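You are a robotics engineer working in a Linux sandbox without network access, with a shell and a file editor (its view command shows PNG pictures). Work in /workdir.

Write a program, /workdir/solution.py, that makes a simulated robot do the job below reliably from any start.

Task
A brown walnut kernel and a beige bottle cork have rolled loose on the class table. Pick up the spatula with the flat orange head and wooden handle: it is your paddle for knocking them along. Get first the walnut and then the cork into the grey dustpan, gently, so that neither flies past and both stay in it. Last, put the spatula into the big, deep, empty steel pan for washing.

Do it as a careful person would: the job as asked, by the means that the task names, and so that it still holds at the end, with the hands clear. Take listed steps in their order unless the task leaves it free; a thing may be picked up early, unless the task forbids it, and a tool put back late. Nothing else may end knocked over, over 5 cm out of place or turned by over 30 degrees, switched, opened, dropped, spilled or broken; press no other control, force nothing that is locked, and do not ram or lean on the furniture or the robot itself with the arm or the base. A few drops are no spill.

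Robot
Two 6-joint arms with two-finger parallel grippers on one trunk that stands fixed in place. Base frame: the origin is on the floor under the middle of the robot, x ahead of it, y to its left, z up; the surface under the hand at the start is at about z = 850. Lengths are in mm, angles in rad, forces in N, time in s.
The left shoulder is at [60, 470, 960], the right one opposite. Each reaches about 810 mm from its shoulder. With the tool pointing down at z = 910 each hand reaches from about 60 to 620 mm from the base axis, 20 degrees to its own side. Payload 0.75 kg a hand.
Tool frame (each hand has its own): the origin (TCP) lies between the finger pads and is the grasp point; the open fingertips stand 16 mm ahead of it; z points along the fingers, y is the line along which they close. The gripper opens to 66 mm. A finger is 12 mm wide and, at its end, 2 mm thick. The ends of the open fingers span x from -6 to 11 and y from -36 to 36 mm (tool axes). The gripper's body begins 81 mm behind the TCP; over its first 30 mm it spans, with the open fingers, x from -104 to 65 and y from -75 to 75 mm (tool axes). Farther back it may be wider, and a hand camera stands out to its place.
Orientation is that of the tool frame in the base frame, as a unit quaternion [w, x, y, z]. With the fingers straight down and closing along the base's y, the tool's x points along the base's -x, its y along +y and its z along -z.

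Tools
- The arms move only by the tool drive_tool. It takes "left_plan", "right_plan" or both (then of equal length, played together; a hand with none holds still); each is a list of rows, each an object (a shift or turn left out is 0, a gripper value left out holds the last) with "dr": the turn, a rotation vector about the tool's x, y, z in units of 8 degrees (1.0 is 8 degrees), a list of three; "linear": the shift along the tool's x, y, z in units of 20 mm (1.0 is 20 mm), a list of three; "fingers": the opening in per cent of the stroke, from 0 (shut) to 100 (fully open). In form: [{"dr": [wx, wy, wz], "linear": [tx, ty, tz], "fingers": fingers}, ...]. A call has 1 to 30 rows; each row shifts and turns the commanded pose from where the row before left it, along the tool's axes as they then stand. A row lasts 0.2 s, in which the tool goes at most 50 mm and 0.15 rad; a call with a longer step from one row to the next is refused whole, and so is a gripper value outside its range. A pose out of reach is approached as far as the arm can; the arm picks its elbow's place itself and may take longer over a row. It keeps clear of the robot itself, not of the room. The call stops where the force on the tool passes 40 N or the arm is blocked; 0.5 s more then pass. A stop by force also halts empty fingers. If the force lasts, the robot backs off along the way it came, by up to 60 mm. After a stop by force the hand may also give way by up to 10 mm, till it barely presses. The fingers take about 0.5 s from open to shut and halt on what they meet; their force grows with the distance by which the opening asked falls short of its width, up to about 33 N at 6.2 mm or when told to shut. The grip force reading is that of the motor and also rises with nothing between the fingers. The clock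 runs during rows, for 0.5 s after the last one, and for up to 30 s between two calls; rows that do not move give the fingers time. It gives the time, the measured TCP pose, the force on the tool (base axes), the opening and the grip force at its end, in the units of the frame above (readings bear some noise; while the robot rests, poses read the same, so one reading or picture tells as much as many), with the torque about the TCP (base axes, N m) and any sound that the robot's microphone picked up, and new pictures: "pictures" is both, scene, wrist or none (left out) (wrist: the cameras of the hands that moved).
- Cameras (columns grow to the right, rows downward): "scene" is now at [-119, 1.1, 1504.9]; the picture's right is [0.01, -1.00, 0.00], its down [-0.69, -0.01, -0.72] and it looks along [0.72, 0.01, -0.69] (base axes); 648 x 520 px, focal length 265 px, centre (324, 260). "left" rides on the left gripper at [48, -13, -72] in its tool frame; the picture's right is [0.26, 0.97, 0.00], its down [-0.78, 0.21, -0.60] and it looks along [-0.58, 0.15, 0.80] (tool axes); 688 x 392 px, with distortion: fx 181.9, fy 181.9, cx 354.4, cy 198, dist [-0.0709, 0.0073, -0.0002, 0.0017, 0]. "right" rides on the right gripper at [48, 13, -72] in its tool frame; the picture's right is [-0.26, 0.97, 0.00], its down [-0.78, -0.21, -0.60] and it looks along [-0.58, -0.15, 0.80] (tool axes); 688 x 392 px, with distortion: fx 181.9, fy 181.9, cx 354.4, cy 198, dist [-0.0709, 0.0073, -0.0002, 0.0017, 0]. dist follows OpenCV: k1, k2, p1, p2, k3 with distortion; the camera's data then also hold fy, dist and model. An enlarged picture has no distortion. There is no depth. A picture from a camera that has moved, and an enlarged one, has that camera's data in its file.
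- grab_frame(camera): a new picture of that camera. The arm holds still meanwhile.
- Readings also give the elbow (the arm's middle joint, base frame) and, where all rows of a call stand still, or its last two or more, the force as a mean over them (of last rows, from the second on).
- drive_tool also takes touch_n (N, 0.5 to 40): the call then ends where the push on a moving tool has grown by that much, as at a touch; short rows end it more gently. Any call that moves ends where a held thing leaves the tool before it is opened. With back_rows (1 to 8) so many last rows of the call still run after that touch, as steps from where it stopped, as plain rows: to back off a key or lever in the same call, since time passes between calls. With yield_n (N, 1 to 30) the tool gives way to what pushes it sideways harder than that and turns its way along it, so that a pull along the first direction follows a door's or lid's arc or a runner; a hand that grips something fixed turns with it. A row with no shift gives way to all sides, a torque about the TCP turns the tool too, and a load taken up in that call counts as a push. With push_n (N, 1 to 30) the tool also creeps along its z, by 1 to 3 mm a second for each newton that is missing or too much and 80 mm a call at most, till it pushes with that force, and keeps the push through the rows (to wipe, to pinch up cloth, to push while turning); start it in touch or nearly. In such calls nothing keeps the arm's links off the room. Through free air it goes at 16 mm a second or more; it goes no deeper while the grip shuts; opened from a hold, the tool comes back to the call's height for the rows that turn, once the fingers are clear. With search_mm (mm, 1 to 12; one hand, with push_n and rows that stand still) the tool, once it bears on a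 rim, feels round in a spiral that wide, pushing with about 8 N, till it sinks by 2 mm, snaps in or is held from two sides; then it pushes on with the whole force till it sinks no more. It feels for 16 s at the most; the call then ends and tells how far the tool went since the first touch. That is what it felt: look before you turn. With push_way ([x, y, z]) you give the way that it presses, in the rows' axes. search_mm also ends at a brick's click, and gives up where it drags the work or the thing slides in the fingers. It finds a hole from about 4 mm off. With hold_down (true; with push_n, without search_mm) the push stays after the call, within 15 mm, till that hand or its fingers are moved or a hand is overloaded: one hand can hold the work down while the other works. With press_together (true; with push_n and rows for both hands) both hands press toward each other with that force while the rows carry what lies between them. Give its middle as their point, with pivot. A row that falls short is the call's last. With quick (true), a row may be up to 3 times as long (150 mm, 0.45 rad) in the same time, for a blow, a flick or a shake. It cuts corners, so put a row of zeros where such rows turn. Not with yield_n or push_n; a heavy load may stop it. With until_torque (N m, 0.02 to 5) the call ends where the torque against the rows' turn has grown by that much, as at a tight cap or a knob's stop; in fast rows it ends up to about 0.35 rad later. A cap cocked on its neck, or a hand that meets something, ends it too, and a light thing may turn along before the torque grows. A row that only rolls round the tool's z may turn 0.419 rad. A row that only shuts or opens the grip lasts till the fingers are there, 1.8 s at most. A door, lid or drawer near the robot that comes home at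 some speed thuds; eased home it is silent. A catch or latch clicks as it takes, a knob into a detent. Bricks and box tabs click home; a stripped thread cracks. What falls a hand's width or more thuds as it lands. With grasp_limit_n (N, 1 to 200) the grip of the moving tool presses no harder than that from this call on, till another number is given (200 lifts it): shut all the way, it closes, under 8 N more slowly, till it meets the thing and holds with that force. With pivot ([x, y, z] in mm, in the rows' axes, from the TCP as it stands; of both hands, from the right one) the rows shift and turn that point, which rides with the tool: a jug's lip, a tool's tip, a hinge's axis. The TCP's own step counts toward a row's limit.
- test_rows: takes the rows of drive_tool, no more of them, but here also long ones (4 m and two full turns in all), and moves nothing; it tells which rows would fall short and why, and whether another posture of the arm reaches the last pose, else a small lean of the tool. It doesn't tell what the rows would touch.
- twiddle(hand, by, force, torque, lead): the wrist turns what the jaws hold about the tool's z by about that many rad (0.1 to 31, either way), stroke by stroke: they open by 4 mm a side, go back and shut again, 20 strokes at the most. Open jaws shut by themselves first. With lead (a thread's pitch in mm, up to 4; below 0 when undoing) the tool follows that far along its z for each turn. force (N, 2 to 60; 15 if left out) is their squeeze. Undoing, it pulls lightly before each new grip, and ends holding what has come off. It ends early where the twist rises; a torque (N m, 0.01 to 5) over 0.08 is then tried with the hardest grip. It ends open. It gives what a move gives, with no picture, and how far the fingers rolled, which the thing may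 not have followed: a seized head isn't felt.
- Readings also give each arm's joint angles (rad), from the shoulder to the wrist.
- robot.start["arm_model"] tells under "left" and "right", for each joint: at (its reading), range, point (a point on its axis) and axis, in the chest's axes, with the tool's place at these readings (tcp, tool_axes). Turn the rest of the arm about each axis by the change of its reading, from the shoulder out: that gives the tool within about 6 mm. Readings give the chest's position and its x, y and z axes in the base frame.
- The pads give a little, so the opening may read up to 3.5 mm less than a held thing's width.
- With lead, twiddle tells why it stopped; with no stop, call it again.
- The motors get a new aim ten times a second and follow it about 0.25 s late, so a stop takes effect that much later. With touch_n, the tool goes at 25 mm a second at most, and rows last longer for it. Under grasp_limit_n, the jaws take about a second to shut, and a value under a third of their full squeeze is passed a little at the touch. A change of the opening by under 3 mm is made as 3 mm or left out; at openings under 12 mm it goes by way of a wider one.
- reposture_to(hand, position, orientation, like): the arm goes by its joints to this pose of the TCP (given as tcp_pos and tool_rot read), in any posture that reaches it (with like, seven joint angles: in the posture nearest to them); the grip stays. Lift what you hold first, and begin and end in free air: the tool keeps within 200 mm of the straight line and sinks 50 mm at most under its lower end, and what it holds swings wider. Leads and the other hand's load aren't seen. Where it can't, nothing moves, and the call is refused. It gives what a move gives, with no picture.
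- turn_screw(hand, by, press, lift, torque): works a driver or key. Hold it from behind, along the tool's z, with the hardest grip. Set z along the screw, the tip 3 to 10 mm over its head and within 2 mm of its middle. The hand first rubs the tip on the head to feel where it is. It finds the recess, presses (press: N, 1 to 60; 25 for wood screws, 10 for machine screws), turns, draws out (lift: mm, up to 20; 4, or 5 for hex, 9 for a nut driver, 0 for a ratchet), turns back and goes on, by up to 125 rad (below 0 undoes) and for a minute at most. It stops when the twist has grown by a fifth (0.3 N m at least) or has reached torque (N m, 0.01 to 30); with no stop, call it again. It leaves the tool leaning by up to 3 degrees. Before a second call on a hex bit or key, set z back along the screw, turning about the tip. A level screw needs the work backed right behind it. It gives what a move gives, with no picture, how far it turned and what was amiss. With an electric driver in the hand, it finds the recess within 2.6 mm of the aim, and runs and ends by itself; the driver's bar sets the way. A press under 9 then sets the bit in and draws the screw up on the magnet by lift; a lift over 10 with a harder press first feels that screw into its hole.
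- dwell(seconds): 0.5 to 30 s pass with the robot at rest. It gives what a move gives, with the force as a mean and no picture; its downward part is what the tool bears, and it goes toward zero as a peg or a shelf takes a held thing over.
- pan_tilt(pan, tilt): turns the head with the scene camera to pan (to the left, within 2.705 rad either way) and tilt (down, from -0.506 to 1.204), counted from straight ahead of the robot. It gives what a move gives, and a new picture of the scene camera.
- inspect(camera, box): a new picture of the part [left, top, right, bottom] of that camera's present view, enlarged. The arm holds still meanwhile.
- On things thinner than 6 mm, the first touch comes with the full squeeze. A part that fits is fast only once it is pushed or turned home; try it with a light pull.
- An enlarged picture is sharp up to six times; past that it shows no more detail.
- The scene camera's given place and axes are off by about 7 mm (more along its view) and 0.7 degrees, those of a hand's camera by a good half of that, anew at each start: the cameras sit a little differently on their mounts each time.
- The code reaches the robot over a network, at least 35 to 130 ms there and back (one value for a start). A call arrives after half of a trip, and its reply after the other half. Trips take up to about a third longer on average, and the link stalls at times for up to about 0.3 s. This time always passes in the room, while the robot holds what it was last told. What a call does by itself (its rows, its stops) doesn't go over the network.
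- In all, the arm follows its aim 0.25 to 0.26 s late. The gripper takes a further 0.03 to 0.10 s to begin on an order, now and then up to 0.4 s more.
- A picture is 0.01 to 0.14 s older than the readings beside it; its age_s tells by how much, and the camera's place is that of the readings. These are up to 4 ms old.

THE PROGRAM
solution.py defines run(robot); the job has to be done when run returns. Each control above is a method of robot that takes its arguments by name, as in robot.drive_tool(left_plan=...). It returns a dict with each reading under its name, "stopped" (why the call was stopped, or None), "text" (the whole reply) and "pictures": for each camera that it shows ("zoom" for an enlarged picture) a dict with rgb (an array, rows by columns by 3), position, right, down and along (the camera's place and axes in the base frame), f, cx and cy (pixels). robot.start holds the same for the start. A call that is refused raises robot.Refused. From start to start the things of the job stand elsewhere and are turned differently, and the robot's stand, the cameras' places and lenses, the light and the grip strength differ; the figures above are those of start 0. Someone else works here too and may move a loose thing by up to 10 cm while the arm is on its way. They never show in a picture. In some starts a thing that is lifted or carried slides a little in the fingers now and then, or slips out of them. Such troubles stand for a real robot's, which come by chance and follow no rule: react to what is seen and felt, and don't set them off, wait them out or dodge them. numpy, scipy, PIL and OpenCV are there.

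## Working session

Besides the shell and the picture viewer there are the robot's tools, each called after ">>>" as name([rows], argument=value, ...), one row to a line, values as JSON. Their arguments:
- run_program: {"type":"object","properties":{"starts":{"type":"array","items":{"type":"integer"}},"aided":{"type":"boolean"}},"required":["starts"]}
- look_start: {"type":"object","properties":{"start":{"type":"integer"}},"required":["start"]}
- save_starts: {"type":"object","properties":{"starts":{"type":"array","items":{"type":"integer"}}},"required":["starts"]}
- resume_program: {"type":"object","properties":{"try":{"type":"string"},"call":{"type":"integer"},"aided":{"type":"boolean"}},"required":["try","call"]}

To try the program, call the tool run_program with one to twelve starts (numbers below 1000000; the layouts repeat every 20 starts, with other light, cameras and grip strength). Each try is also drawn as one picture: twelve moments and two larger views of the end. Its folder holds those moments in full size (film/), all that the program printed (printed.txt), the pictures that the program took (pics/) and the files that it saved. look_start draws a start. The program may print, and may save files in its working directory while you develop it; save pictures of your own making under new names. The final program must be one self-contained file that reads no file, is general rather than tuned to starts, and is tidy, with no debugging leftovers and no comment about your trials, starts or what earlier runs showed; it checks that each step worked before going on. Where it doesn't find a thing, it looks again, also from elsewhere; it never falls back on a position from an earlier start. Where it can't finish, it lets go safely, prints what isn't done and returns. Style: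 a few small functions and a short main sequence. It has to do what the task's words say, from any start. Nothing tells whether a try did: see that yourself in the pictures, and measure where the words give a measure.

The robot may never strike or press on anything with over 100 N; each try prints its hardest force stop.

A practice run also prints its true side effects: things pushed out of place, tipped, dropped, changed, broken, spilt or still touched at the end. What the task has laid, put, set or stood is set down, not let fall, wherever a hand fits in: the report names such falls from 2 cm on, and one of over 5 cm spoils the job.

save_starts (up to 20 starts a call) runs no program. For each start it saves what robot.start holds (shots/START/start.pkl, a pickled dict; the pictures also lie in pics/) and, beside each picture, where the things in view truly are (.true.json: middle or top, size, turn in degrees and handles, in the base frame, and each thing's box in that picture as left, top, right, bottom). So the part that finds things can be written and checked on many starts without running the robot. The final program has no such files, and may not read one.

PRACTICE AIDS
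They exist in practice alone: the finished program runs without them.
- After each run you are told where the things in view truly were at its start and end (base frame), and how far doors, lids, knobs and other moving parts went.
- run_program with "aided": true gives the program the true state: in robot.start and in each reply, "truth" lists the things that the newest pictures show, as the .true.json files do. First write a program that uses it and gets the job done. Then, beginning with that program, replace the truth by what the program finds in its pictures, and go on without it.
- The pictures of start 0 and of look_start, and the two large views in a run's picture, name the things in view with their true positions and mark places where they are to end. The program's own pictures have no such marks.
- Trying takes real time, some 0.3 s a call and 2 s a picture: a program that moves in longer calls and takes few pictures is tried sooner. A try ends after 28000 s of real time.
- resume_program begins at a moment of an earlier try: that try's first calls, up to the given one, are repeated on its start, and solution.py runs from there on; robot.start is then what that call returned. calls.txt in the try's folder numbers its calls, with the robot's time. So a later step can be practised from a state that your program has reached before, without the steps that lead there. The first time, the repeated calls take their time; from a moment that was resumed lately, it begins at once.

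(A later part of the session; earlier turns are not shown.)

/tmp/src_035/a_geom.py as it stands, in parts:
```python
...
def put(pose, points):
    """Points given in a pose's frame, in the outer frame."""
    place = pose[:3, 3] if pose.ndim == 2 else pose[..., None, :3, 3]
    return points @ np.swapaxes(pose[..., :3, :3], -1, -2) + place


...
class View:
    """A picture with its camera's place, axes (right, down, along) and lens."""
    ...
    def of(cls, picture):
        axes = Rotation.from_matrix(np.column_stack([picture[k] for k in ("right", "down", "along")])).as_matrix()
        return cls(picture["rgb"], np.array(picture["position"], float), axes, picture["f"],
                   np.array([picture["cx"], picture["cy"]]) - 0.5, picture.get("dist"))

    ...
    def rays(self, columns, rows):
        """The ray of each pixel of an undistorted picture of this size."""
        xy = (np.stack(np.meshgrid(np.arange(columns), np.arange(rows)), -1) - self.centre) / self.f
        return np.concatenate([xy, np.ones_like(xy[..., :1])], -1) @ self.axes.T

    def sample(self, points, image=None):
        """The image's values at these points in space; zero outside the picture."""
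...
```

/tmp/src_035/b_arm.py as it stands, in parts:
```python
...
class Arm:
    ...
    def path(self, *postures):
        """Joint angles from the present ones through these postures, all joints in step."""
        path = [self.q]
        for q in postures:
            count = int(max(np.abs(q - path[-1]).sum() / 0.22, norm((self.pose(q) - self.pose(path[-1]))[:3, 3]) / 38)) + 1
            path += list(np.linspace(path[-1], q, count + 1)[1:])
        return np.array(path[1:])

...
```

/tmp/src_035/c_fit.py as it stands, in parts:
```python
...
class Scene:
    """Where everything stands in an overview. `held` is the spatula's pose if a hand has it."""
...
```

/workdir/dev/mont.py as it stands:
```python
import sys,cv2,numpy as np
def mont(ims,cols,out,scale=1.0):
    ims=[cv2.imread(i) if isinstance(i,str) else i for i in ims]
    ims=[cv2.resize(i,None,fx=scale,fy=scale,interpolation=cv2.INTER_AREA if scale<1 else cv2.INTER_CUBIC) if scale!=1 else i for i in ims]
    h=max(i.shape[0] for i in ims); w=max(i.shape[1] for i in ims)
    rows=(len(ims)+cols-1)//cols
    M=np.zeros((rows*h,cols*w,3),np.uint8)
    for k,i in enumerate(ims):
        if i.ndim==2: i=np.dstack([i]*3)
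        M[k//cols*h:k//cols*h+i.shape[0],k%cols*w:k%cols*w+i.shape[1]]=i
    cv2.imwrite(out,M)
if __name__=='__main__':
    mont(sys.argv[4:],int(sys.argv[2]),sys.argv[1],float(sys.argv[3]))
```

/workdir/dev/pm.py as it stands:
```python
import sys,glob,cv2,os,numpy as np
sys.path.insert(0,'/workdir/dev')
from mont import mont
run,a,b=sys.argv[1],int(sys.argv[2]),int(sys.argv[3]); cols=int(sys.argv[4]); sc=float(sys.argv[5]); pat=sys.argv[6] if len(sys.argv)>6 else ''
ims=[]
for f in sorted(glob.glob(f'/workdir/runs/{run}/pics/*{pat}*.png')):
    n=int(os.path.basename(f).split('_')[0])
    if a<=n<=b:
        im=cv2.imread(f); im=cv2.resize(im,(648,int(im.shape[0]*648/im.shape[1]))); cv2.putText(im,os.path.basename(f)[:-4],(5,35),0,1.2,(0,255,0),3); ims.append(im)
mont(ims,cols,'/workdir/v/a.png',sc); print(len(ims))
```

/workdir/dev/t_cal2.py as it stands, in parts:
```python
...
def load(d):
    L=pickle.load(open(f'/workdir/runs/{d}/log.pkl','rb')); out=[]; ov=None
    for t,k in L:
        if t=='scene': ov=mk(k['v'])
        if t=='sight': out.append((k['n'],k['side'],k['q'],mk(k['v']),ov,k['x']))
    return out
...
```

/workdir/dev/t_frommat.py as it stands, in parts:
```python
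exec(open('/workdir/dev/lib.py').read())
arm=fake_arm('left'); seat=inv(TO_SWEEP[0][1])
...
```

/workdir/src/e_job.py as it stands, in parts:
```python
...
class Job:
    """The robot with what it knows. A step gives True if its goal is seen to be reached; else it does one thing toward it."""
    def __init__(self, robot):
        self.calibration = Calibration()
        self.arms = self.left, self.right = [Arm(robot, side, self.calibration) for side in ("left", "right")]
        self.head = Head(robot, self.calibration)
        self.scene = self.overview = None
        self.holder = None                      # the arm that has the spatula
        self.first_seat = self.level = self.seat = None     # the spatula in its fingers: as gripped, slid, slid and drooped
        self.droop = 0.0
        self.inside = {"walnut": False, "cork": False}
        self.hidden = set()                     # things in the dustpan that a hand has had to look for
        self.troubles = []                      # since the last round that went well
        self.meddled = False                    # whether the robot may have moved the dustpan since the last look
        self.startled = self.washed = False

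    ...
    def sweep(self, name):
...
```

>>> run_program(starts=[530,537,521,523,526,529,531,532,534,539,524,527])

```text
start 530: the program ran to its end; ended at 604 s after 310 calls; force stops 0; side effects: none; picture: runs/035_start530/film.png
truly, at the start (base frame, mm): dough spatula middle [326.0, -155.0, 856.0], turned -82.0 degrees; walnut kernel middle [305.0, 69.0, 856.0], turned -149.0 degrees; dustpan middle [582.0, 193.0, 883.0], turned -173.0 degrees; bottle cork middle [559.0, -27.0, 865.0], turned 60.0 degrees; deep steel pan middle [596.0, -445.0, 901.0], turned -70.0 degrees; baking mat middle [550.0, -47.0, 851.0], its own corners [[300.0, 298.0, 851.0], [300.0, -392.0, 851.0], [800.0, -392.0, 851.0], [800.0, 298.0, 851.0]], 100% lying open
truly, at the end (base frame, mm): dough spatula middle [590.0, -448.0, 860.0], turned -40.0 degrees; walnut kernel middle [531.0, 111.0, 860.0], turned -119.0 degrees; dustpan middle [596.0, 202.0, 883.0], turned -168.0 degrees; bottle cork middle [544.0, 155.0, 867.0], turned 106.0 degrees; deep steel pan middle [596.0, -445.0, 901.0], turned -70.0 degrees; lidded tub lid middle [580.0, 680.0, 916.0], turned -177.0 degrees; lidded tub middle [580.0, 680.0, 884.0], turned -177.0 degrees; lidded tub lid middle [570.0, -800.0, 916.0], turned -180.0 degrees; baking mat middle [565.0, 713.0, 851.0], its own corners [[318.0, 1070.0, 851.0], [312.0, 360.0, 851.0], [812.0, 356.0, 851.0], [818.0, 1066.0, 851.0]], 100% lying open; baking mat middle [555.0, -755.0, 851.0], its own corners [[305.0, -415.0, 851.0], [305.0, -1095.0, 851.0], [805.0, -1095.0, 851.0], [805.0, -415.0, 851.0]], 100% lying open; lidded tub middle [570.0, -800.0, 884.0], turned -180.0 degrees

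start 537: the program ran to its end; ended at 677 s after 353 calls; force stops 0; side effects: none; picture: runs/035_start537/film.png
truly, at the start (base frame, mm): dough spatula middle [315.0, -104.0, 856.0], turned -96.0 degrees; walnut kernel middle [387.0, 34.0, 856.0], turned -154.0 degrees; dustpan middle [523.0, 239.0, 883.0], turned 170.0 degrees; bottle cork middle [522.0, 10.0, 865.0], turned 108.0 degrees; deep steel pan middle [541.0, -367.0, 901.0], turned -169.0 degrees; baking mat middle [550.0, 3.0, 851.0], its own corners [[300.0, 348.0, 851.0], [300.0, -342.0, 851.0], [800.0, -342.0, 851.0], [800.0, 348.0, 851.0]], 100% lying open
truly, at the end (base frame, mm): dough spatula middle [536.0, -374.0, 860.0], turned 42.0 degrees; walnut kernel middle [431.0, 173.0, 860.0], turned -141.0 degrees; dustpan middle [522.0, 227.0, 883.0], turned 170.0 degrees; bottle cork middle [451.0, 197.0, 867.0], turned -78.0 degrees; deep steel pan middle [541.0, -367.0, 901.0], turned -169.0 degrees; lidded tub lid middle [580.0, 730.0, 916.0], turned -177.0 degrees; lidded tub lid middle [570.0, -750.0, 916.0], turned -180.0 degrees; lidded tub middle [580.0, 730.0, 884.0], turned -177.0 degrees; baking mat middle [555.0, -705.0, 851.0], its own corners [[305.0, -365.0, 851.0], [305.0, -1045.0, 851.0], [805.0, -1045.0, 851.0], [805.0, -365.0, 851.0]], 100% lying open; lidded tub middle [570.0, -750.0, 884.0], turned -180.0 degrees; baking mat middle [565.0, 763.0, 851.0], its own corners [[319.0, 1120.0, 851.0], [312.0, 410.0, 851.0], [812.0, 406.0, 851.0], [819.0, 1115.0, 851.0]], 100% lying open

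start 521: the program ran to its end; ended at 637 s after 334 calls; force stops 0; side effects: none; picture: runs/035_start521/film.png
truly, at the start (base frame, mm): dough spatula middle [341.0, -27.0, 856.0], turned -175.0 degrees; walnut kernel middle [359.0, 110.0, 855.0], turned -174.0 degrees; dustpan middle [537.0, 290.0, 883.0], turned 180.0 degrees; bottle cork middle [450.0, 80.0, 865.0], turned -180.0 degrees; deep steel pan middle [500.0, -250.0, 901.0], turned -90.0 degrees; baking mat middle [500.0, 53.0, 851.0], its own corners [[250.0, 398.0, 851.0], [250.0, -292.0, 851.0], [750.0, -292.0, 851.0], [750.0, 398.0, 851.0]], 100% lying open
truly, at the end (base frame, mm): dough spatula middle [497.0, -241.0, 860.0], turned -59.0 degrees; walnut kernel middle [477.0, 219.0, 860.0], turned -106.0 degrees; dustpan middle [552.0, 291.0, 883.0], turned -179.0 degrees; bottle cork middle [489.0, 260.0, 867.0], turned -48.0 degrees; deep steel pan middle [500.0, -250.0, 901.0], turned -90.0 degrees; lidded tub lid middle [520.0, -700.0, 916.0], turned -180.0 degrees; lidded tub middle [520.0, -700.0, 884.0], turned -180.0 degrees; baking mat middle [505.0, -655.0, 851.0], its own corners [[255.0, -315.0, 851.0], [255.0, -995.0, 851.0], [755.0, -995.0, 851.0], [755.0, -315.0, 851.0]], 100% lying open; lidded tub lid middle [530.0, 780.0, 916.0], turned -177.0 degrees; lidded tub middle [530.0, 780.0, 884.0], turned -177.0 degrees; baking mat middle [515.0, 813.0, 851.0], its own corners [[268.0, 1170.0, 851.0], [262.0, 460.0, 851.0], [762.0, 456.0, 851.0], [768.0, 1166.0, 851.0]], 100% lying open

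start 523: the program ran to its end; ended at 705 s after 379 calls; force stops 1, the hardest at 40 N; side effects: none; picture: runs/035_start523/film.png
truly, at the start (base frame, mm): dough spatula middle [302.0, -182.0, 856.0], turned -96.0 degrees; walnut kernel middle [339.0, 77.0, 856.0], turned 165.0 degrees; dustpan middle [587.0, 190.0, 883.0], turned 180.0 degrees; bottle cork middle [456.0, 5.0, 865.0], turned 75.0 degrees; deep steel pan middle [522.0, -263.0, 901.0], turned -157.0 degrees; baking mat middle [550.0, -47.0, 851.0], its own corners [[300.0, 298.0, 851.0], [300.0, -392.0, 851.0], [800.0, -392.0, 851.0], [800.0, 298.0, 851.0]], 100% lying open
truly, at the end (base frame, mm): dough spatula middle [517.0, -264.0, 860.0], turned 54.0 degrees; walnut kernel middle [546.0, 110.0, 860.0], turned 99.0 degrees; dustpan middle [604.0, 190.0, 883.0], turned -166.0 degrees; bottle cork middle [535.0, 168.0, 871.0], turned 76.0 degrees; deep steel pan middle [522.0, -262.0, 901.0], turned -157.0 degrees; lidded tub lid middle [580.0, 680.0, 916.0], turned -177.0 degrees; lidded tub middle [580.0, 680.0, 884.0], turned -177.0 degrees; lidded tub lid middle [570.0, -800.0, 916.0], turned -180.0 degrees; baking mat middle [565.0, 713.0, 851.0], its own corners [[318.0, 1070.0, 851.0], [312.0, 360.0, 851.0], [812.0, 356.0, 851.0], [818.0, 1066.0, 851.0]], 100% lying open; baking mat middle [555.0, -755.0, 851.0], its own corners [[305.0, -415.0, 851.0], [305.0, -1095.0, 851.0], [805.0, -1095.0, 851.0], [805.0, -415.0, 851.0]], 100% lying open; lidded tub middle [570.0, -800.0, 884.0], turned -180.0 degrees

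start 526: the program ran to its end; ended at 625 s after 311 calls; force stops 0; side effects: none; picture: runs/035_start526/film.png
truly, at the start (base frame, mm): dough spatula middle [301.0, -16.0, 856.0], turned -112.0 degrees; walnut kernel middle [371.0, 174.0, 856.0], turned -38.0 degrees; dustpan middle [502.0, 366.0, 883.0], turned 176.0 degrees; bottle cork middle [531.0, 161.0, 865.0], turned -114.0 degrees; deep steel pan middle [592.0, -244.0, 901.0], turned -83.0 degrees; baking mat middle [500.0, 103.0, 851.0], its own corners [[250.0, 448.0, 851.0], [250.0, -242.0, 851.0], [750.0, -242.0, 851.0], [750.0, 448.0, 851.0]], 100% lying open
truly, at the end (base frame, mm): dough spatula middle [588.0, -254.0, 860.0], turned 65.0 degrees; walnut kernel middle [430.0, 290.0, 861.0], turned -93.0 degrees; dustpan middle [507.0, 366.0, 883.0], turned 176.0 degrees; bottle cork middle [443.0, 333.0, 867.0], turned 50.0 degrees; deep steel pan middle [592.0, -244.0, 901.0], turned -83.0 degrees; lidded tub lid middle [520.0, -650.0, 916.0], turned -180.0 degrees; lidded tub middle [520.0, -650.0, 884.0], turned -180.0 degrees; baking mat middle [505.0, -605.0, 851.0], its own corners [[255.0, -265.0, 851.0], [255.0, -945.0, 851.0], [755.0, -945.0, 851.0], [755.0, -265.0, 851.0]], 100% lying open; lidded tub lid middle [530.0, 830.0, 916.0], turned -177.0 degrees; lidded tub middle [530.0, 830.0, 884.0], turned -177.0 degrees; baking mat middle [515.0, 863.0, 851.0], its own corners [[269.0, 1220.0, 851.0], [262.0, 510.0, 851.0], [762.0, 506.0, 851.0], [769.0, 1215.0, 851.0]], 100% lying open

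start 529: the program ran to its end; ended at 543 s after 283 calls; force stops 0; side effects: none; picture: runs/035_start529/film.png
truly, at the start (base frame, mm): dough spatula middle [342.0, -80.0, 856.0], turned -85.0 degrees; walnut kernel middle [338.0, 161.0, 855.0], turned -19.0 degrees; dustpan middle [547.0, 357.0, 883.0], turned -179.0 degrees; bottle cork middle [330.0, 75.0, 865.0], turned 96.0 degrees; deep steel pan middle [523.0, -310.0, 901.0], turned -97.0 degrees; baking mat middle [500.0, 103.0, 851.0], its own corners [[250.0, 448.0, 851.0], [250.0, -242.0, 851.0], [750.0, -242.0, 851.0], [750.0, 448.0, 851.0]], 100% lying open
truly, at the end (base frame, mm): dough spatula middle [523.0, -311.0, 860.0], turned 114.0 degrees; dustpan middle [558.0, 357.0, 883.0], turned -177.0 degrees; bottle cork middle [492.0, 317.0, 867.0], turned 97.0 degrees; deep steel pan middle [523.0, -310.0, 901.0], turned -97.0 degrees; lidded tub lid middle [520.0, -650.0, 916.0], turned -180.0 degrees; lidded tub middle [520.0, -650.0, 884.0], turned -180.0 degrees; baking mat middle [505.0, -605.0, 851.0], its own corners [[255.0, -265.0, 851.0], [255.0, -945.0, 851.0], [755.0, -945.0, 851.0], [755.0, -265.0, 851.0]], 100% lying open; lidded tub lid middle [530.0, 830.0, 916.0], turned -177.0 degrees; lidded tub middle [530.0, 830.0, 884.0], turned -177.0 degrees; baking mat middle [515.0, 863.0, 851.0], its own corners [[268.0, 1220.0, 851.0], [262.0, 510.0, 851.0], [762.0, 506.0, 851.0], [768.0, 1216.0, 851.0]], 100% lying open

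start 531: the program ran to its end; ended at 739 s after 374 calls; force stops 0; side effects: none; picture: runs/035_start531/film.png
truly, at the start (base frame, mm): dough spatula middle [394.0, -113.0, 856.0], turned 3.0 degrees; walnut kernel middle [319.0, -33.0, 855.0], turned -95.0 degrees; dustpan middle [588.0, 190.0, 883.0], turned 180.0 degrees; bottle cork middle [456.0, 19.0, 865.0], turned -80.0 degrees; deep steel pan middle [547.0, -458.0, 901.0], turned -136.0 degrees; lidded tub lid middle [580.0, 680.0, 916.0], turned -177.0 degrees; lidded tub middle [580.0, 680.0, 884.0], turned -177.0 degrees; baking mat middle [565.0, 713.0, 851.0], its own corners [[319.0, 1070.0, 851.0], [312.0, 360.0, 851.0], [812.0, 356.0, 851.0], [819.0, 1065.0, 851.0]], 100% lying open; baking mat middle [550.0, -47.0, 851.0], its own corners [[300.0, 298.0, 851.0], [300.0, -392.0, 851.0], [800.0, -392.0, 851.0], [800.0, 297.0, 851.0]], 100% lying open
truly, at the end (base frame, mm): dough spatula middle [548.0, -454.0, 860.0], turned -104.0 degrees; walnut kernel middle [535.0, 88.0, 861.0], turned -82.0 degrees; dustpan middle [595.0, 196.0, 883.0], turned -172.0 degrees; bottle cork middle [531.0, 131.0, 867.0], turned -86.0 degrees; deep steel pan middle [547.0, -458.0, 901.0], turned -136.0 degrees; lidded tub lid middle [580.0, 680.0, 916.0], turned -177.0 degrees; lidded tub middle [580.0, 680.0, 884.0], turned -177.0 degrees; lidded tub lid middle [570.0, -800.0, 916.0], turned -180.0 degrees; baking mat middle [565.0, 713.0, 851.0], its own corners [[319.0, 1070.0, 851.0], [312.0, 360.0, 851.0], [812.0, 356.0, 851.0], [819.0, 1065.0, 851.0]], 100% lying open; baking mat middle [555.0, -755.0, 851.0], its own corners [[305.0, -415.0, 851.0], [305.0, -1095.0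, 851.0], [805.0, -1095.0, 851.0], [805.0, -415.0, 851.0]], 100% lying open; lidded tub middle [570.0, -800.0, 884.0], turned -180.0 degrees

start 532: the program ran to its end; ended at 543 s after 298 calls; force stops 0; side effects: none; picture: runs/035_start532/film.png
truly, at the start (base frame, mm): dough spatula middle [319.0, -65.0, 856.0], turned -79.0 degrees; walnut kernel middle [338.0, 184.0, 856.0], turned -31.0 degrees; dustpan middle [588.0, 290.0, 883.0], turned 180.0 degrees; bottle cork middle [618.0, 87.0, 865.0], turned -174.0 degrees; deep steel pan middle [627.0, -317.0, 901.0], turned -66.0 degrees; baking mat middle [550.0, 53.0, 851.0], its own corners [[300.0, 398.0, 851.0], [300.0, -292.0, 851.0], [800.0, -292.0, 851.0], [800.0, 398.0, 851.0]], 100% lying open
truly, at the end (base frame, mm): dough spatula middle [616.0, -319.0, 860.0], turned -35.0 degrees; walnut kernel middle [528.0, 219.0, 861.0], turned -88.0 degrees; dustpan middle [597.0, 293.0, 883.0], turned -178.0 degrees; bottle cork middle [533.0, 252.0, 867.0], turned 56.0 degrees; deep steel pan middle [626.0, -317.0, 901.0], turned -66.0 degrees; lidded tub lid middle [570.0, -700.0, 916.0], turned -180.0 degrees; lidded tub middle [570.0, -700.0, 884.0], turned -180.0 degrees; baking mat middle [555.0, -655.0, 851.0], its own corners [[305.0, -315.0, 851.0], [305.0, -995.0, 851.0], [805.0, -995.0, 851.0], [805.0, -315.0, 851.0]], 100% lying open; lidded tub lid middle [580.0, 780.0, 916.0], turned -177.0 degrees; lidded tub middle [580.0, 780.0, 884.0], turned -177.0 degrees; baking mat middle [565.0, 813.0, 851.0], its own corners [[318.0, 1170.0, 851.0], [312.0, 460.0, 851.0], [812.0, 456.0, 851.0], [818.0, 1166.0, 851.0]], 100% lying open

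start 534: the program ran to its end; ended at 2139 s after 1171 calls; force stops 0; side effects: none; picture: runs/035_start534/film.png
truly, at the start (base frame, mm): dough spatula middle [401.0, -11.0, 856.0], turned 180.0 degrees; walnut kernel middle [513.0, 133.0, 856.0], turned 72.0 degrees; dustpan middle [587.0, 290.0, 883.0], turned 180.0 degrees; bottle cork middle [572.0, 26.0, 865.0], turned -91.0 degrees; deep steel pan middle [519.0, -313.0, 901.0], turned 178.0 degrees; baking mat middle [550.0, 53.0, 851.0], its own corners [[300.0, 398.0, 851.0], [300.0, -292.0, 851.0], [800.0, -292.0, 851.0], [800.0, 398.0, 851.0]], 100% lying open
truly, at the end (base frame, mm): dough spatula middle [439.0, 72.0, 856.0], turned 0.0 degrees; walnut kernel middle [507.0, 205.0, 861.0], turned -86.0 degrees; dustpan middle [584.0, 280.0, 883.0], turned 180.0 degrees; bottle cork middle [503.0, 172.0, 867.0], turned 81.0 degrees; deep steel pan middle [519.0, -313.0, 901.0], turned 178.0 degrees; lidded tub lid middle [570.0, -700.0, 916.0], turned -180.0 degrees; lidded tub middle [570.0, -700.0, 884.0], turned -180.0 degrees; baking mat middle [555.0, -655.0, 851.0], its own corners [[305.0, -315.0, 851.0], [305.0, -995.0, 851.0], [805.0, -995.0, 851.0], [805.0, -315.0, 851.0]], 100% lying open; lidded tub lid middle [580.0, 780.0, 916.0], turned -177.0 degrees; lidded tub middle [580.0, 780.0, 884.0], turned -177.0 degrees; baking mat middle [565.0, 813.0, 851.0], its own corners [[319.0, 1170.0, 851.0], [313.0, 460.0, 851.0], [812.0, 456.0, 851.0], [819.0, 1165.0, 851.0]], 100% lying open
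Not done: the cork into the dustpan; the dustpan back in its place; the spatula into the steel pan

start 539: the program ran to its end; ended at 935 s after 470 calls; force stops 0; side effects: none; picture: runs/035_start539/film.png
truly, at the start (base frame, mm): dough spatula middle [441.0, -127.0, 856.0], turned -175.0 degrees; walnut kernel middle [459.0, 10.0, 855.0], turned -174.0 degrees; dustpan middle [637.0, 190.0, 883.0], turned 180.0 degrees; bottle cork middle [550.0, -20.0, 865.0], turned -180.0 degrees; deep steel pan middle [600.0, -350.0, 901.0], turned -90.0 degrees; baking mat middle [600.0, -47.0, 851.0], its own corners [[350.0, 298.0, 851.0], [350.0, -392.0, 851.0], [850.0, -392.0, 851.0], [850.0, 298.0, 851.0]], 100% lying open
truly, at the end (base frame, mm): dough spatula middle [595.0, -358.0, 860.0], turned 59.0 degrees; walnut kernel middle [584.0, 126.0, 860.0], turned -115.0 degrees; dustpan middle [648.0, 197.0, 883.0], turned -176.0 degrees; bottle cork middle [588.0, 156.0, 867.0], turned -42.0 degrees; deep steel pan middle [600.0, -350.0, 901.0], turned -90.0 degrees; lidded tub lid middle [630.0, 680.0, 916.0], turned -177.0 degrees; lidded tub middle [630.0, 680.0, 884.0], turned -177.0 degrees; lidded tub lid middle [620.0, -800.0, 916.0], turned -180.0 degrees; baking mat middle [615.0, 713.0, 851.0], its own corners [[368.0, 1070.0, 851.0], [362.0, 360.0, 851.0], [862.0, 356.0, 851.0], [868.0, 1066.0, 851.0]], 100% lying open; baking mat middle [605.0, -755.0, 851.0], its own corners [[355.0, -415.0, 851.0], [355.0, -1095.0, 851.0], [855.0, -1095.0, 851.0], [855.0, -415.0, 851.0]], 100% lying open; lidded tub middle [620.0, -800.0, 884.0], turned -180.0 degrees

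start 524: the program ran to its end; ended at 548 s after 275 calls; force stops 0; side effects: none; picture: runs/035_start524/film.png
truly, at the start (base frame, mm): dough spatula middle [391.0, -19.0, 856.0], turned -19.0 degrees; walnut kernel middle [422.0, 98.0, 856.0], turned 61.0 degrees; dustpan middle [588.0, 340.0, 883.0], turned 180.0 degrees; bottle cork middle [474.0, 116.0, 865.0], turned -144.0 degrees; deep steel pan middle [598.0, -255.0, 901.0], turned 108.0 degrees; baking mat middle [550.0, 103.0, 851.0], its own corners [[300.0, 448.0, 851.0], [300.0, -242.0, 851.0], [800.0, -242.0, 851.0], [800.0, 448.0, 851.0]], 100% lying open
truly, at the end (base frame, mm): dough spatula middle [594.0, -262.0, 860.0], turned 77.0 degrees; dustpan middle [595.0, 341.0, 883.0], turned -178.0 degrees; bottle cork middle [532.0, 297.0, 867.0], turned 54.0 degrees; deep steel pan middle [598.0, -255.0, 901.0], turned 108.0 degrees; lidded tub lid middle [570.0, -650.0, 916.0], turned -180.0 degrees; lidded tub middle [570.0, -650.0, 884.0], turned -180.0 degrees; baking mat middle [555.0, -605.0, 851.0], its own corners [[305.0, -265.0, 851.0], [305.0, -945.0, 851.0], [805.0, -945.0, 851.0], [805.0, -265.0, 851.0]], 100% lying open; lidded tub lid middle [580.0, 830.0, 916.0], turned -177.0 degrees; lidded tub middle [580.0, 830.0, 884.0], turned -177.0 degrees; baking mat middle [565.0, 863.0, 851.0], its own corners [[318.0, 1220.0, 851.0], [312.0, 510.0, 851.0], [812.0, 506.0, 851.0], [818.0, 1216.0, 851.0]], 100% lying open

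start 527: the program ran to its end; ended at 778 s after 411 calls; force stops 0; side effects: none; picture: runs/035_start527/film.png
truly, at the start (base frame, mm): dough spatula middle [329.0, -95.0, 856.0], turned -53.0 degrees; walnut kernel middle [453.0, 108.0, 856.0], turned 132.0 degrees; dustpan middle [453.0, 289.0, 883.0], turned 172.0 degrees; bottle cork middle [606.0, 75.0, 865.0], turned 85.0 degrees; deep steel pan middle [588.0, -302.0, 901.0], turned 124.0 degrees; baking mat middle [550.0, 53.0, 851.0], its own corners [[300.0, 398.0, 851.0], [300.0, -292.0, 851.0], [800.0, -292.0, 851.0], [800.0, 398.0, 851.0]], 100% lying open
truly, at the end (base frame, mm): dough spatula middle [585.0, -303.0, 860.0], turned -24.0 degrees; dustpan middle [449.0, 289.0, 883.0], turned 172.0 degrees; bottle cork middle [376.0, 256.0, 867.0], turned -24.0 degrees; deep steel pan middle [588.0, -302.0, 901.0], turned 124.0 degrees; lidded tub lid middle [570.0, -700.0, 916.0], turned -180.0 degrees; lidded tub middle [570.0, -700.0, 884.0], turned -180.0 degrees; baking mat middle [554.0, -655.0, 851.0], its own corners [[304.0, -317.0, 851.0], [305.0, -995.0, 851.0], [805.0, -995.0, 851.0], [803.0, -315.0, 851.0]], 100% lying open; lidded tub lid middle [580.0, 780.0, 916.0], turned -177.0 degrees; lidded tub middle [580.0, 780.0, 884.0], turned -177.0 degrees; baking mat middle [565.0, 813.0, 851.0], its own corners [[319.0, 1170.0, 851.0], [312.0, 460.0, 851.0], [812.0, 456.0, 851.0], [819.0, 1165.0, 851.0]], 100% lying open
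```

```bash
cd /workdir; ls runs/035_start534/pics | grep -c png; for d in runs/035_*; do echo -n "${d:14}: "; grep reposture $d/calls.txt | awk 'NR>4{printf "%s(%s) ",$1,$2}'; cat $d/printed.txt | head -3 | cut -c1-100; echo; done
cat > dev/ov.py <<'E'
import sys,glob,cv2,os,json,numpy as np
sys.path.insert(0,'/workdir/dev')
from mont import mont
def pairs(run):
    F=sorted(glob.glob(f'/workdir/runs/{run}/pics/*_zoom.json'),key=lambda f:int(os.path.basename(f).split('_')[0]))
    N={int(os.path.basename(f).split('_')[0]):f for f in F}
    return [n for n in N if n+1 in N and 700<json.load(open(N[n]))['f']<900 and 700<json.load(open(N[n+1]))['f']<900],N
if __name__=='__main__':
    P,N=pairs(sys.argv[1]); ims=[]
    for n in P[int(sys.argv[2]):int(sys.argv[3])]:
        im=np.hstack([cv2.imread(N[n][:-4]+'png')[:420,240:],cv2.imread(N[n+1][:-4]+'png')[:420,:200]]); cv2.putText(im,str(n),(5,35),0,1.2,(0,255,0),3); ims.append(im)
    print(len(P)); mont(ims,6,'/workdir/v/a.png',0.48)
E
python3 dev/ov.py 035_start534 1 37
```

```text
352
521: 
523: 359(663.9) 
524: 
526: 
527: 
529: 
530: 214(440.3) 
531: 37(115.9) 
532: 
534: 63(203.7) 448(934.1) Not done: the cork into the dustpan; the dustpan back in its place; the spatula into the steel pan

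537: 
539: 417(838.4) 433(865.5) 
62
```

View /workdir/v/a.png

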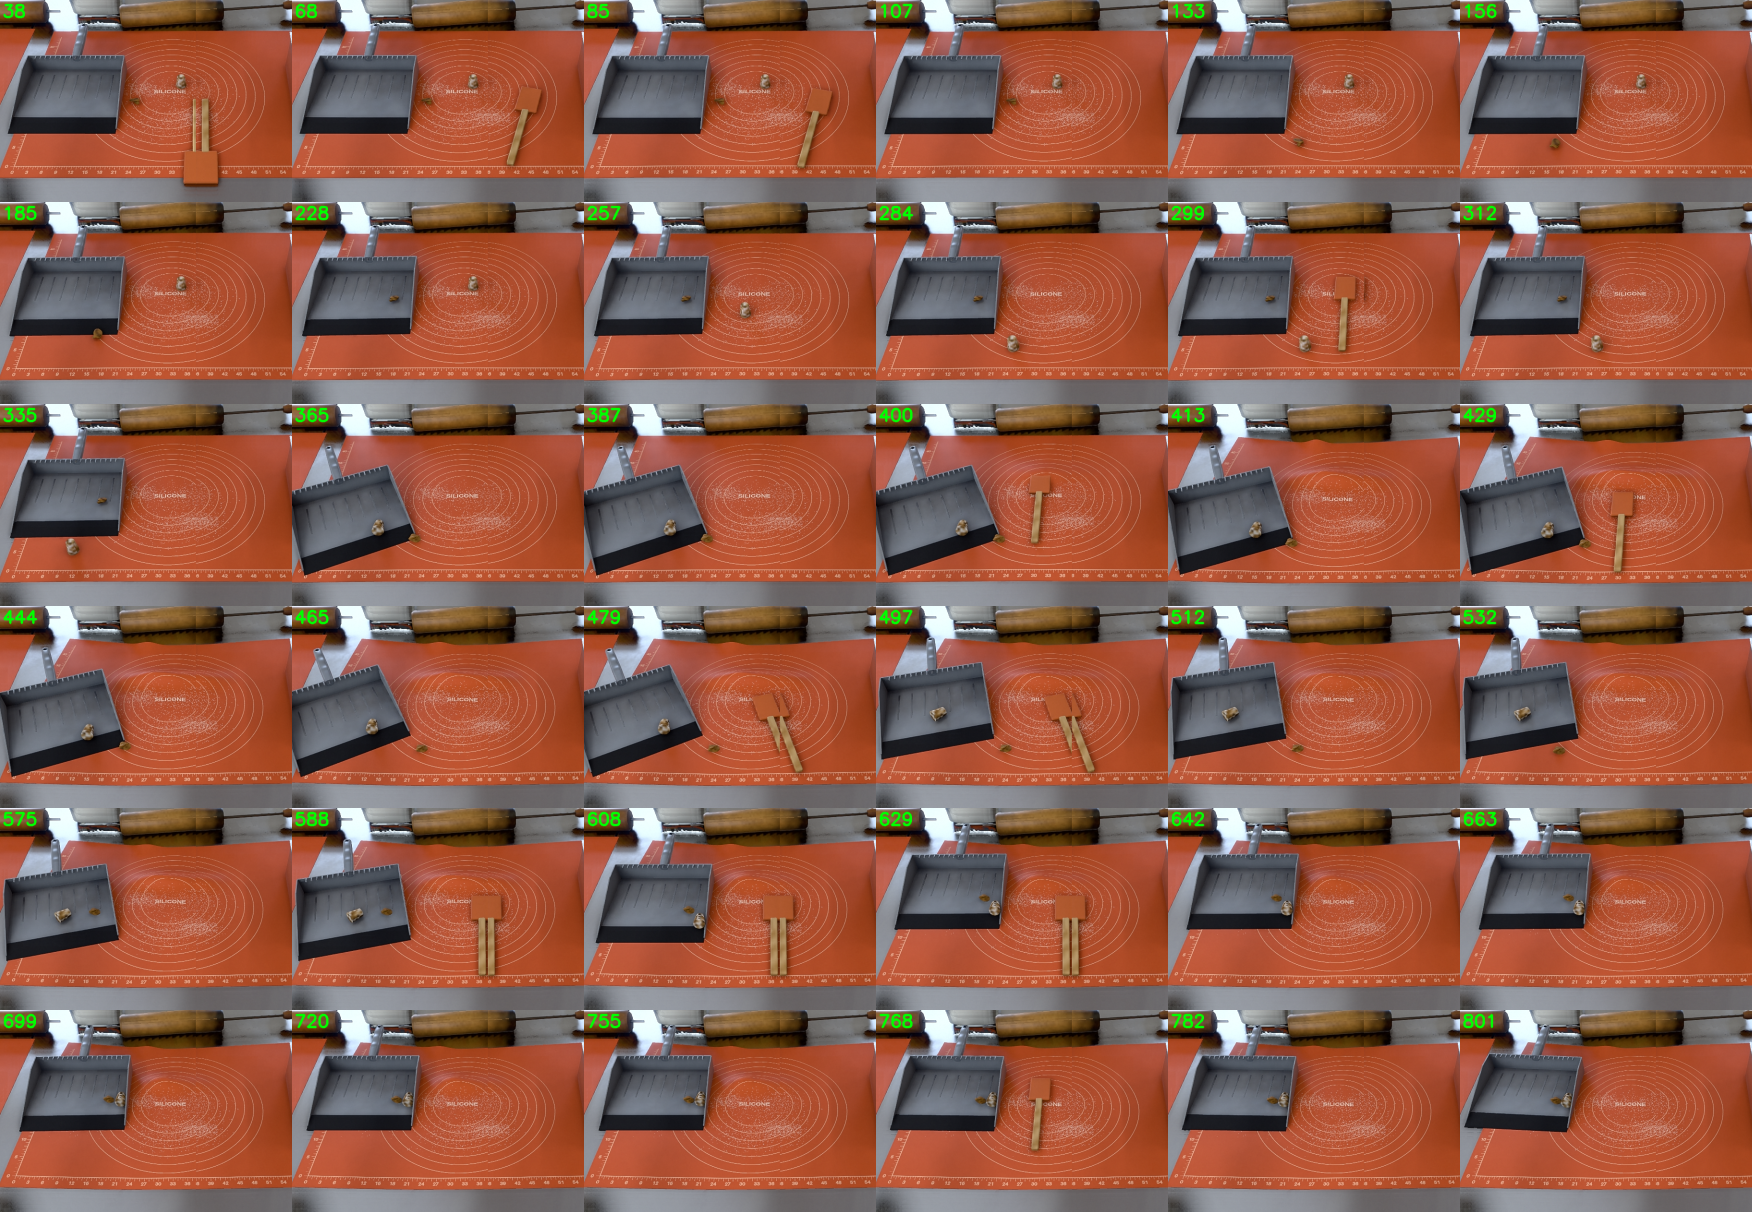

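```bash
cd /workdir && python3 dev/pm.py 035_start534 335 366 6 0.42 && cp v/a.png v/b.png && python3 - <<'E'
import sys,cv2,glob,os,numpy as np
sys.path.insert(0,'/workdir/dev')
from ov import pairs,mont
ims=[]
for s in (530,537,521,523,526,529,531,532,534,539,524,527):
    P,N=pairs(f'035_start{s}'); n=P[-1]
    im=np.hstack([cv2.imread(N[n][:-4]+'png')[20:380,200:],cv2.imread(N[n+1][:-4]+'png')[20:380,130:]]); cv2.putText(im,str(s),(5,35),0,1.2,(0,255,0),3); ims.append(im)
mont(ims,3,'/workdir/v/a.png',0.66)
E
```

```text
12
```

View /workdir/v/a.png

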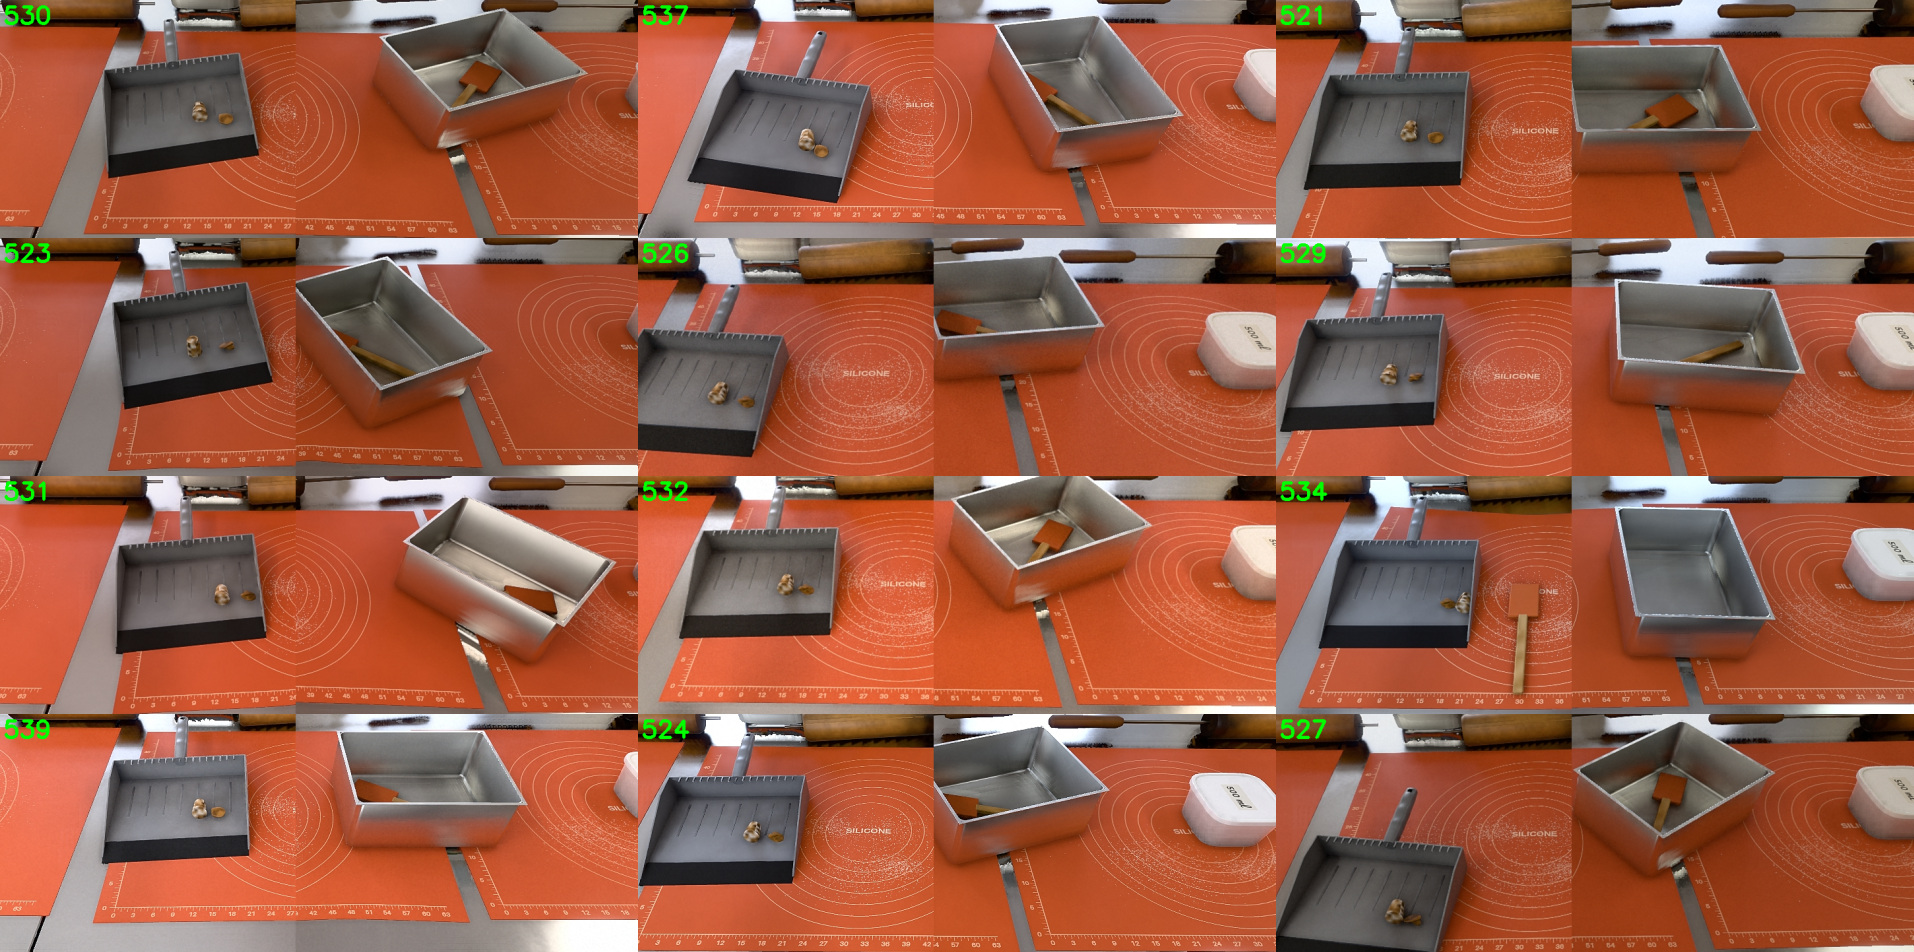

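View /workdir/v/b.png

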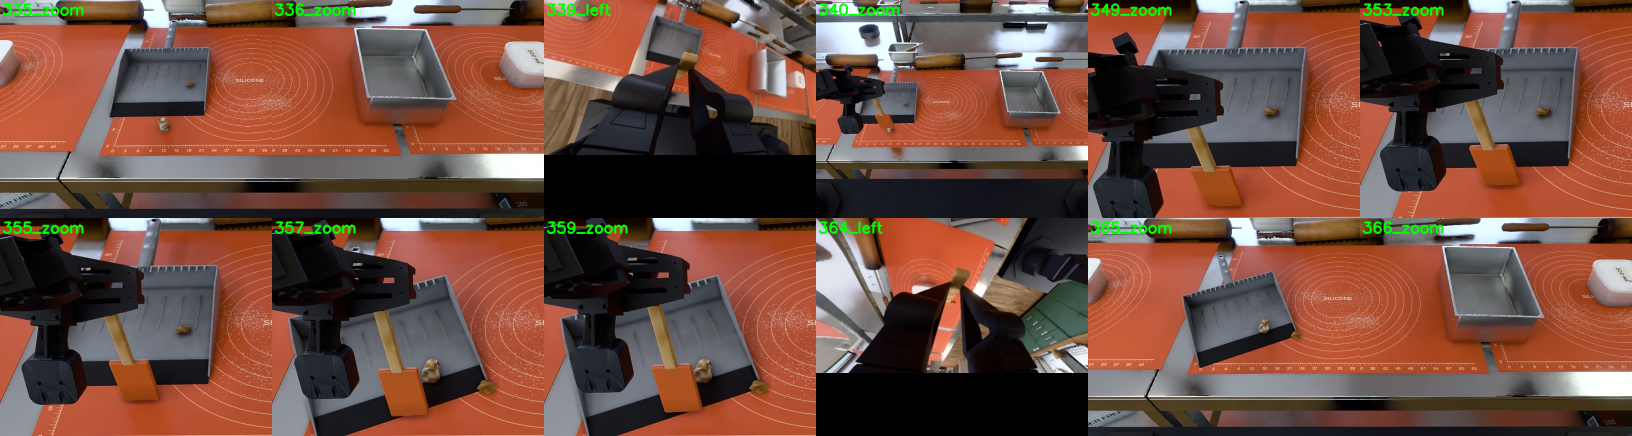

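```bash
cd /workdir && cat > dev/t_534.py <<'E'
exec(open('/workdir/dev/lib.py').read())
DEBUG=lambda *a:None
from ov import pairs
from multiprocessing import Pool
cv2.setNumThreads(1)
P,N=pairs('035_start534')
def V(f):
    j=json.load(open(f)); j['rgb']=cv2.imread(f[:-4]+'png')[...,::-1].copy(); return View.of(j)
def one(n):
    l,r=V(N[n]),V(N[n+1]); w=V('/workdir/runs/035_start534/pics/001_scene.json')
    J=View(None,w.place,w.axes,800,np.array([630.0,255.0])); pts=J.place+1000*J.rays(1260,510); a,b=l.sample(pts),r.sample(pts)
    g=a[:,625:635].mean((0,1))/b[:,625:635].mean((0,1)); J.rgb=np.hstack([a[:,:630],np.clip(b[:,630:]*g,0,255).astype(np.uint8)])
    s=Scene(J,None)
    return '%d %s'%(n,[None if p is None else put(inv(s.dustpan),p)[:2].round().astype(int).tolist() for p in s.things.values()])
print(*Pool(2).map(one,[n for n in P if n>570][::2]),sep='; ')
E
timeout 200 python3 dev/t_534.py; sed -n '/def sweep/,/def push/p' src/e_job.py
```

```text
575 [[94, -72], [94, -1]]; 608 [[93, -72], [50, -102]]; 642 [[93, -71], [50, -102]]; 699 [[89, -75], [83, -100]]; 755 [[89, -75], [85, -100]]; 782 [[90, -75], [85, -100]]; 818 [[90, -74], [86, -100]]; 848 [[90, -75], [84, -100]]; 885 [[88, -75], [85, -101]]; 924 [[90, -75], [85, -100]]; 958 [[90, -75], [85, -100]]; 994 [[89, -76], [86, -101]]; 1031 [[90, -75], [85, -100]]; 1064 [[90, -75], [85, -100]]; 1097 [[89, -76], [85, -101]]; 1133 [[89, -75], [84, -100]]; 1166 [None, [86, -92]]; 1204 [[88, -76], [84, -101]]; 1230 [[88, -76], [85, -102]]
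    def sweep(self, name):
        scene = self.scene
        if scene.things[name] is None and self.inside[name]:        # behind a wall of the dustpan: one look for it will do
            if name in self.hidden:
                return True
            self.hidden.add(name)
        if not self.search(lambda: scene.things[name] is not None):
            if self.inside[name]:
                print(f"Not sure: the {name} was seen in the dustpan, but doesn't show any more")
                return True
            if self.holder:
                raise Trouble(f"the {name} wasn't found")
            return self.fetch(self.left, TO_SWEEP)      # it may lie under the spatula
        self.inside[name] = scene.depth(name) > (70 if self.inside[name] else 88)
        if self.inside[name]:
            return True
        if (scene.astray() and scene.room_for(scene.home) and not self.restore()) or self.push(self.left, name):
            return False
        stand = plan_shift(self.left, scene, name)
        if stand is None:
            if not self.push(self.right, name):
                self.fetch(self.right, TO_SWEEP)
        elif self.holder is self.right or self.move_dustpan(stand):
            self.fetch(self.left, TO_SWEEP)
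        return False

    def push(self, arm, name):
```

```bash
cd /workdir && python3 - <<'E'
p='src/e_job.py'; s=open(p).read()
old="""        self.inside[name] = scene.depth(name) > (70 if self.inside[name] else 88)
"""
new="""        self.past_lip[name] = self.past_lip[name] + 1 if scene.depth(name) > 70 else 0
        self.inside[name] = scene.depth(name) > (70 if self.inside[name] or self.past_lip[name] > 3 else 88)
"""
assert old in s; s=s.replace(old,new)
old="""        self.inside = {"walnut": False, "cork": False}
"""
new=old+"""        self.past_lip = {"walnut": 0, "cork": 0}            # for how many rounds; a thing that goes no deeper is left there
"""
assert old in s; s=s.replace(old,new); open(p,'w').write(s)
E
./final.sh && cp solution.py /tmp/final_v3.py && diff /tmp/final_v2.py solution.py; python3 - <<'E'
exec(open('/workdir/solution.py').read())
class S:
    things={'cork':1,'walnut':1}; d=85
    def depth(s,n): return s.d
    def astray(s): return False
j=Job.__new__(Job); j.scene=S(); j.inside={'cork':False}; j.past_lip={'cork':0}; j.left=None; j.search=lambda f:True; j.push=lambda a,n:True
out=[]
for d in (0,50,85,85,85,85,85,40,85,95,75):
    j.scene.d=d; out.append((d,bool(j.sweep('cork'))))
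print(out)
E
```

```text
1418 solution.py
0
1095a1096
>         self.past_lip = {"walnut": 0, "cork": 0}            # for how many rounds; a thing that goes no deeper is left there
1296c1297,1298
<         self.inside[name] = scene.depth(name) > (70 if self.inside[name] else 88)
---
>         self.past_lip[name] = self.past_lip[name] + 1 if scene.depth(name) > 70 else 0
>         self.inside[name] = scene.depth(name) > (70 if self.inside[name] or self.past_lip[name] > 3 else 88)
[(0, False), (50, False), (85, False), (85, False), (85, False), (85, True), (85, True), (40, False), (85, False), (95, True), (75, True)]
```

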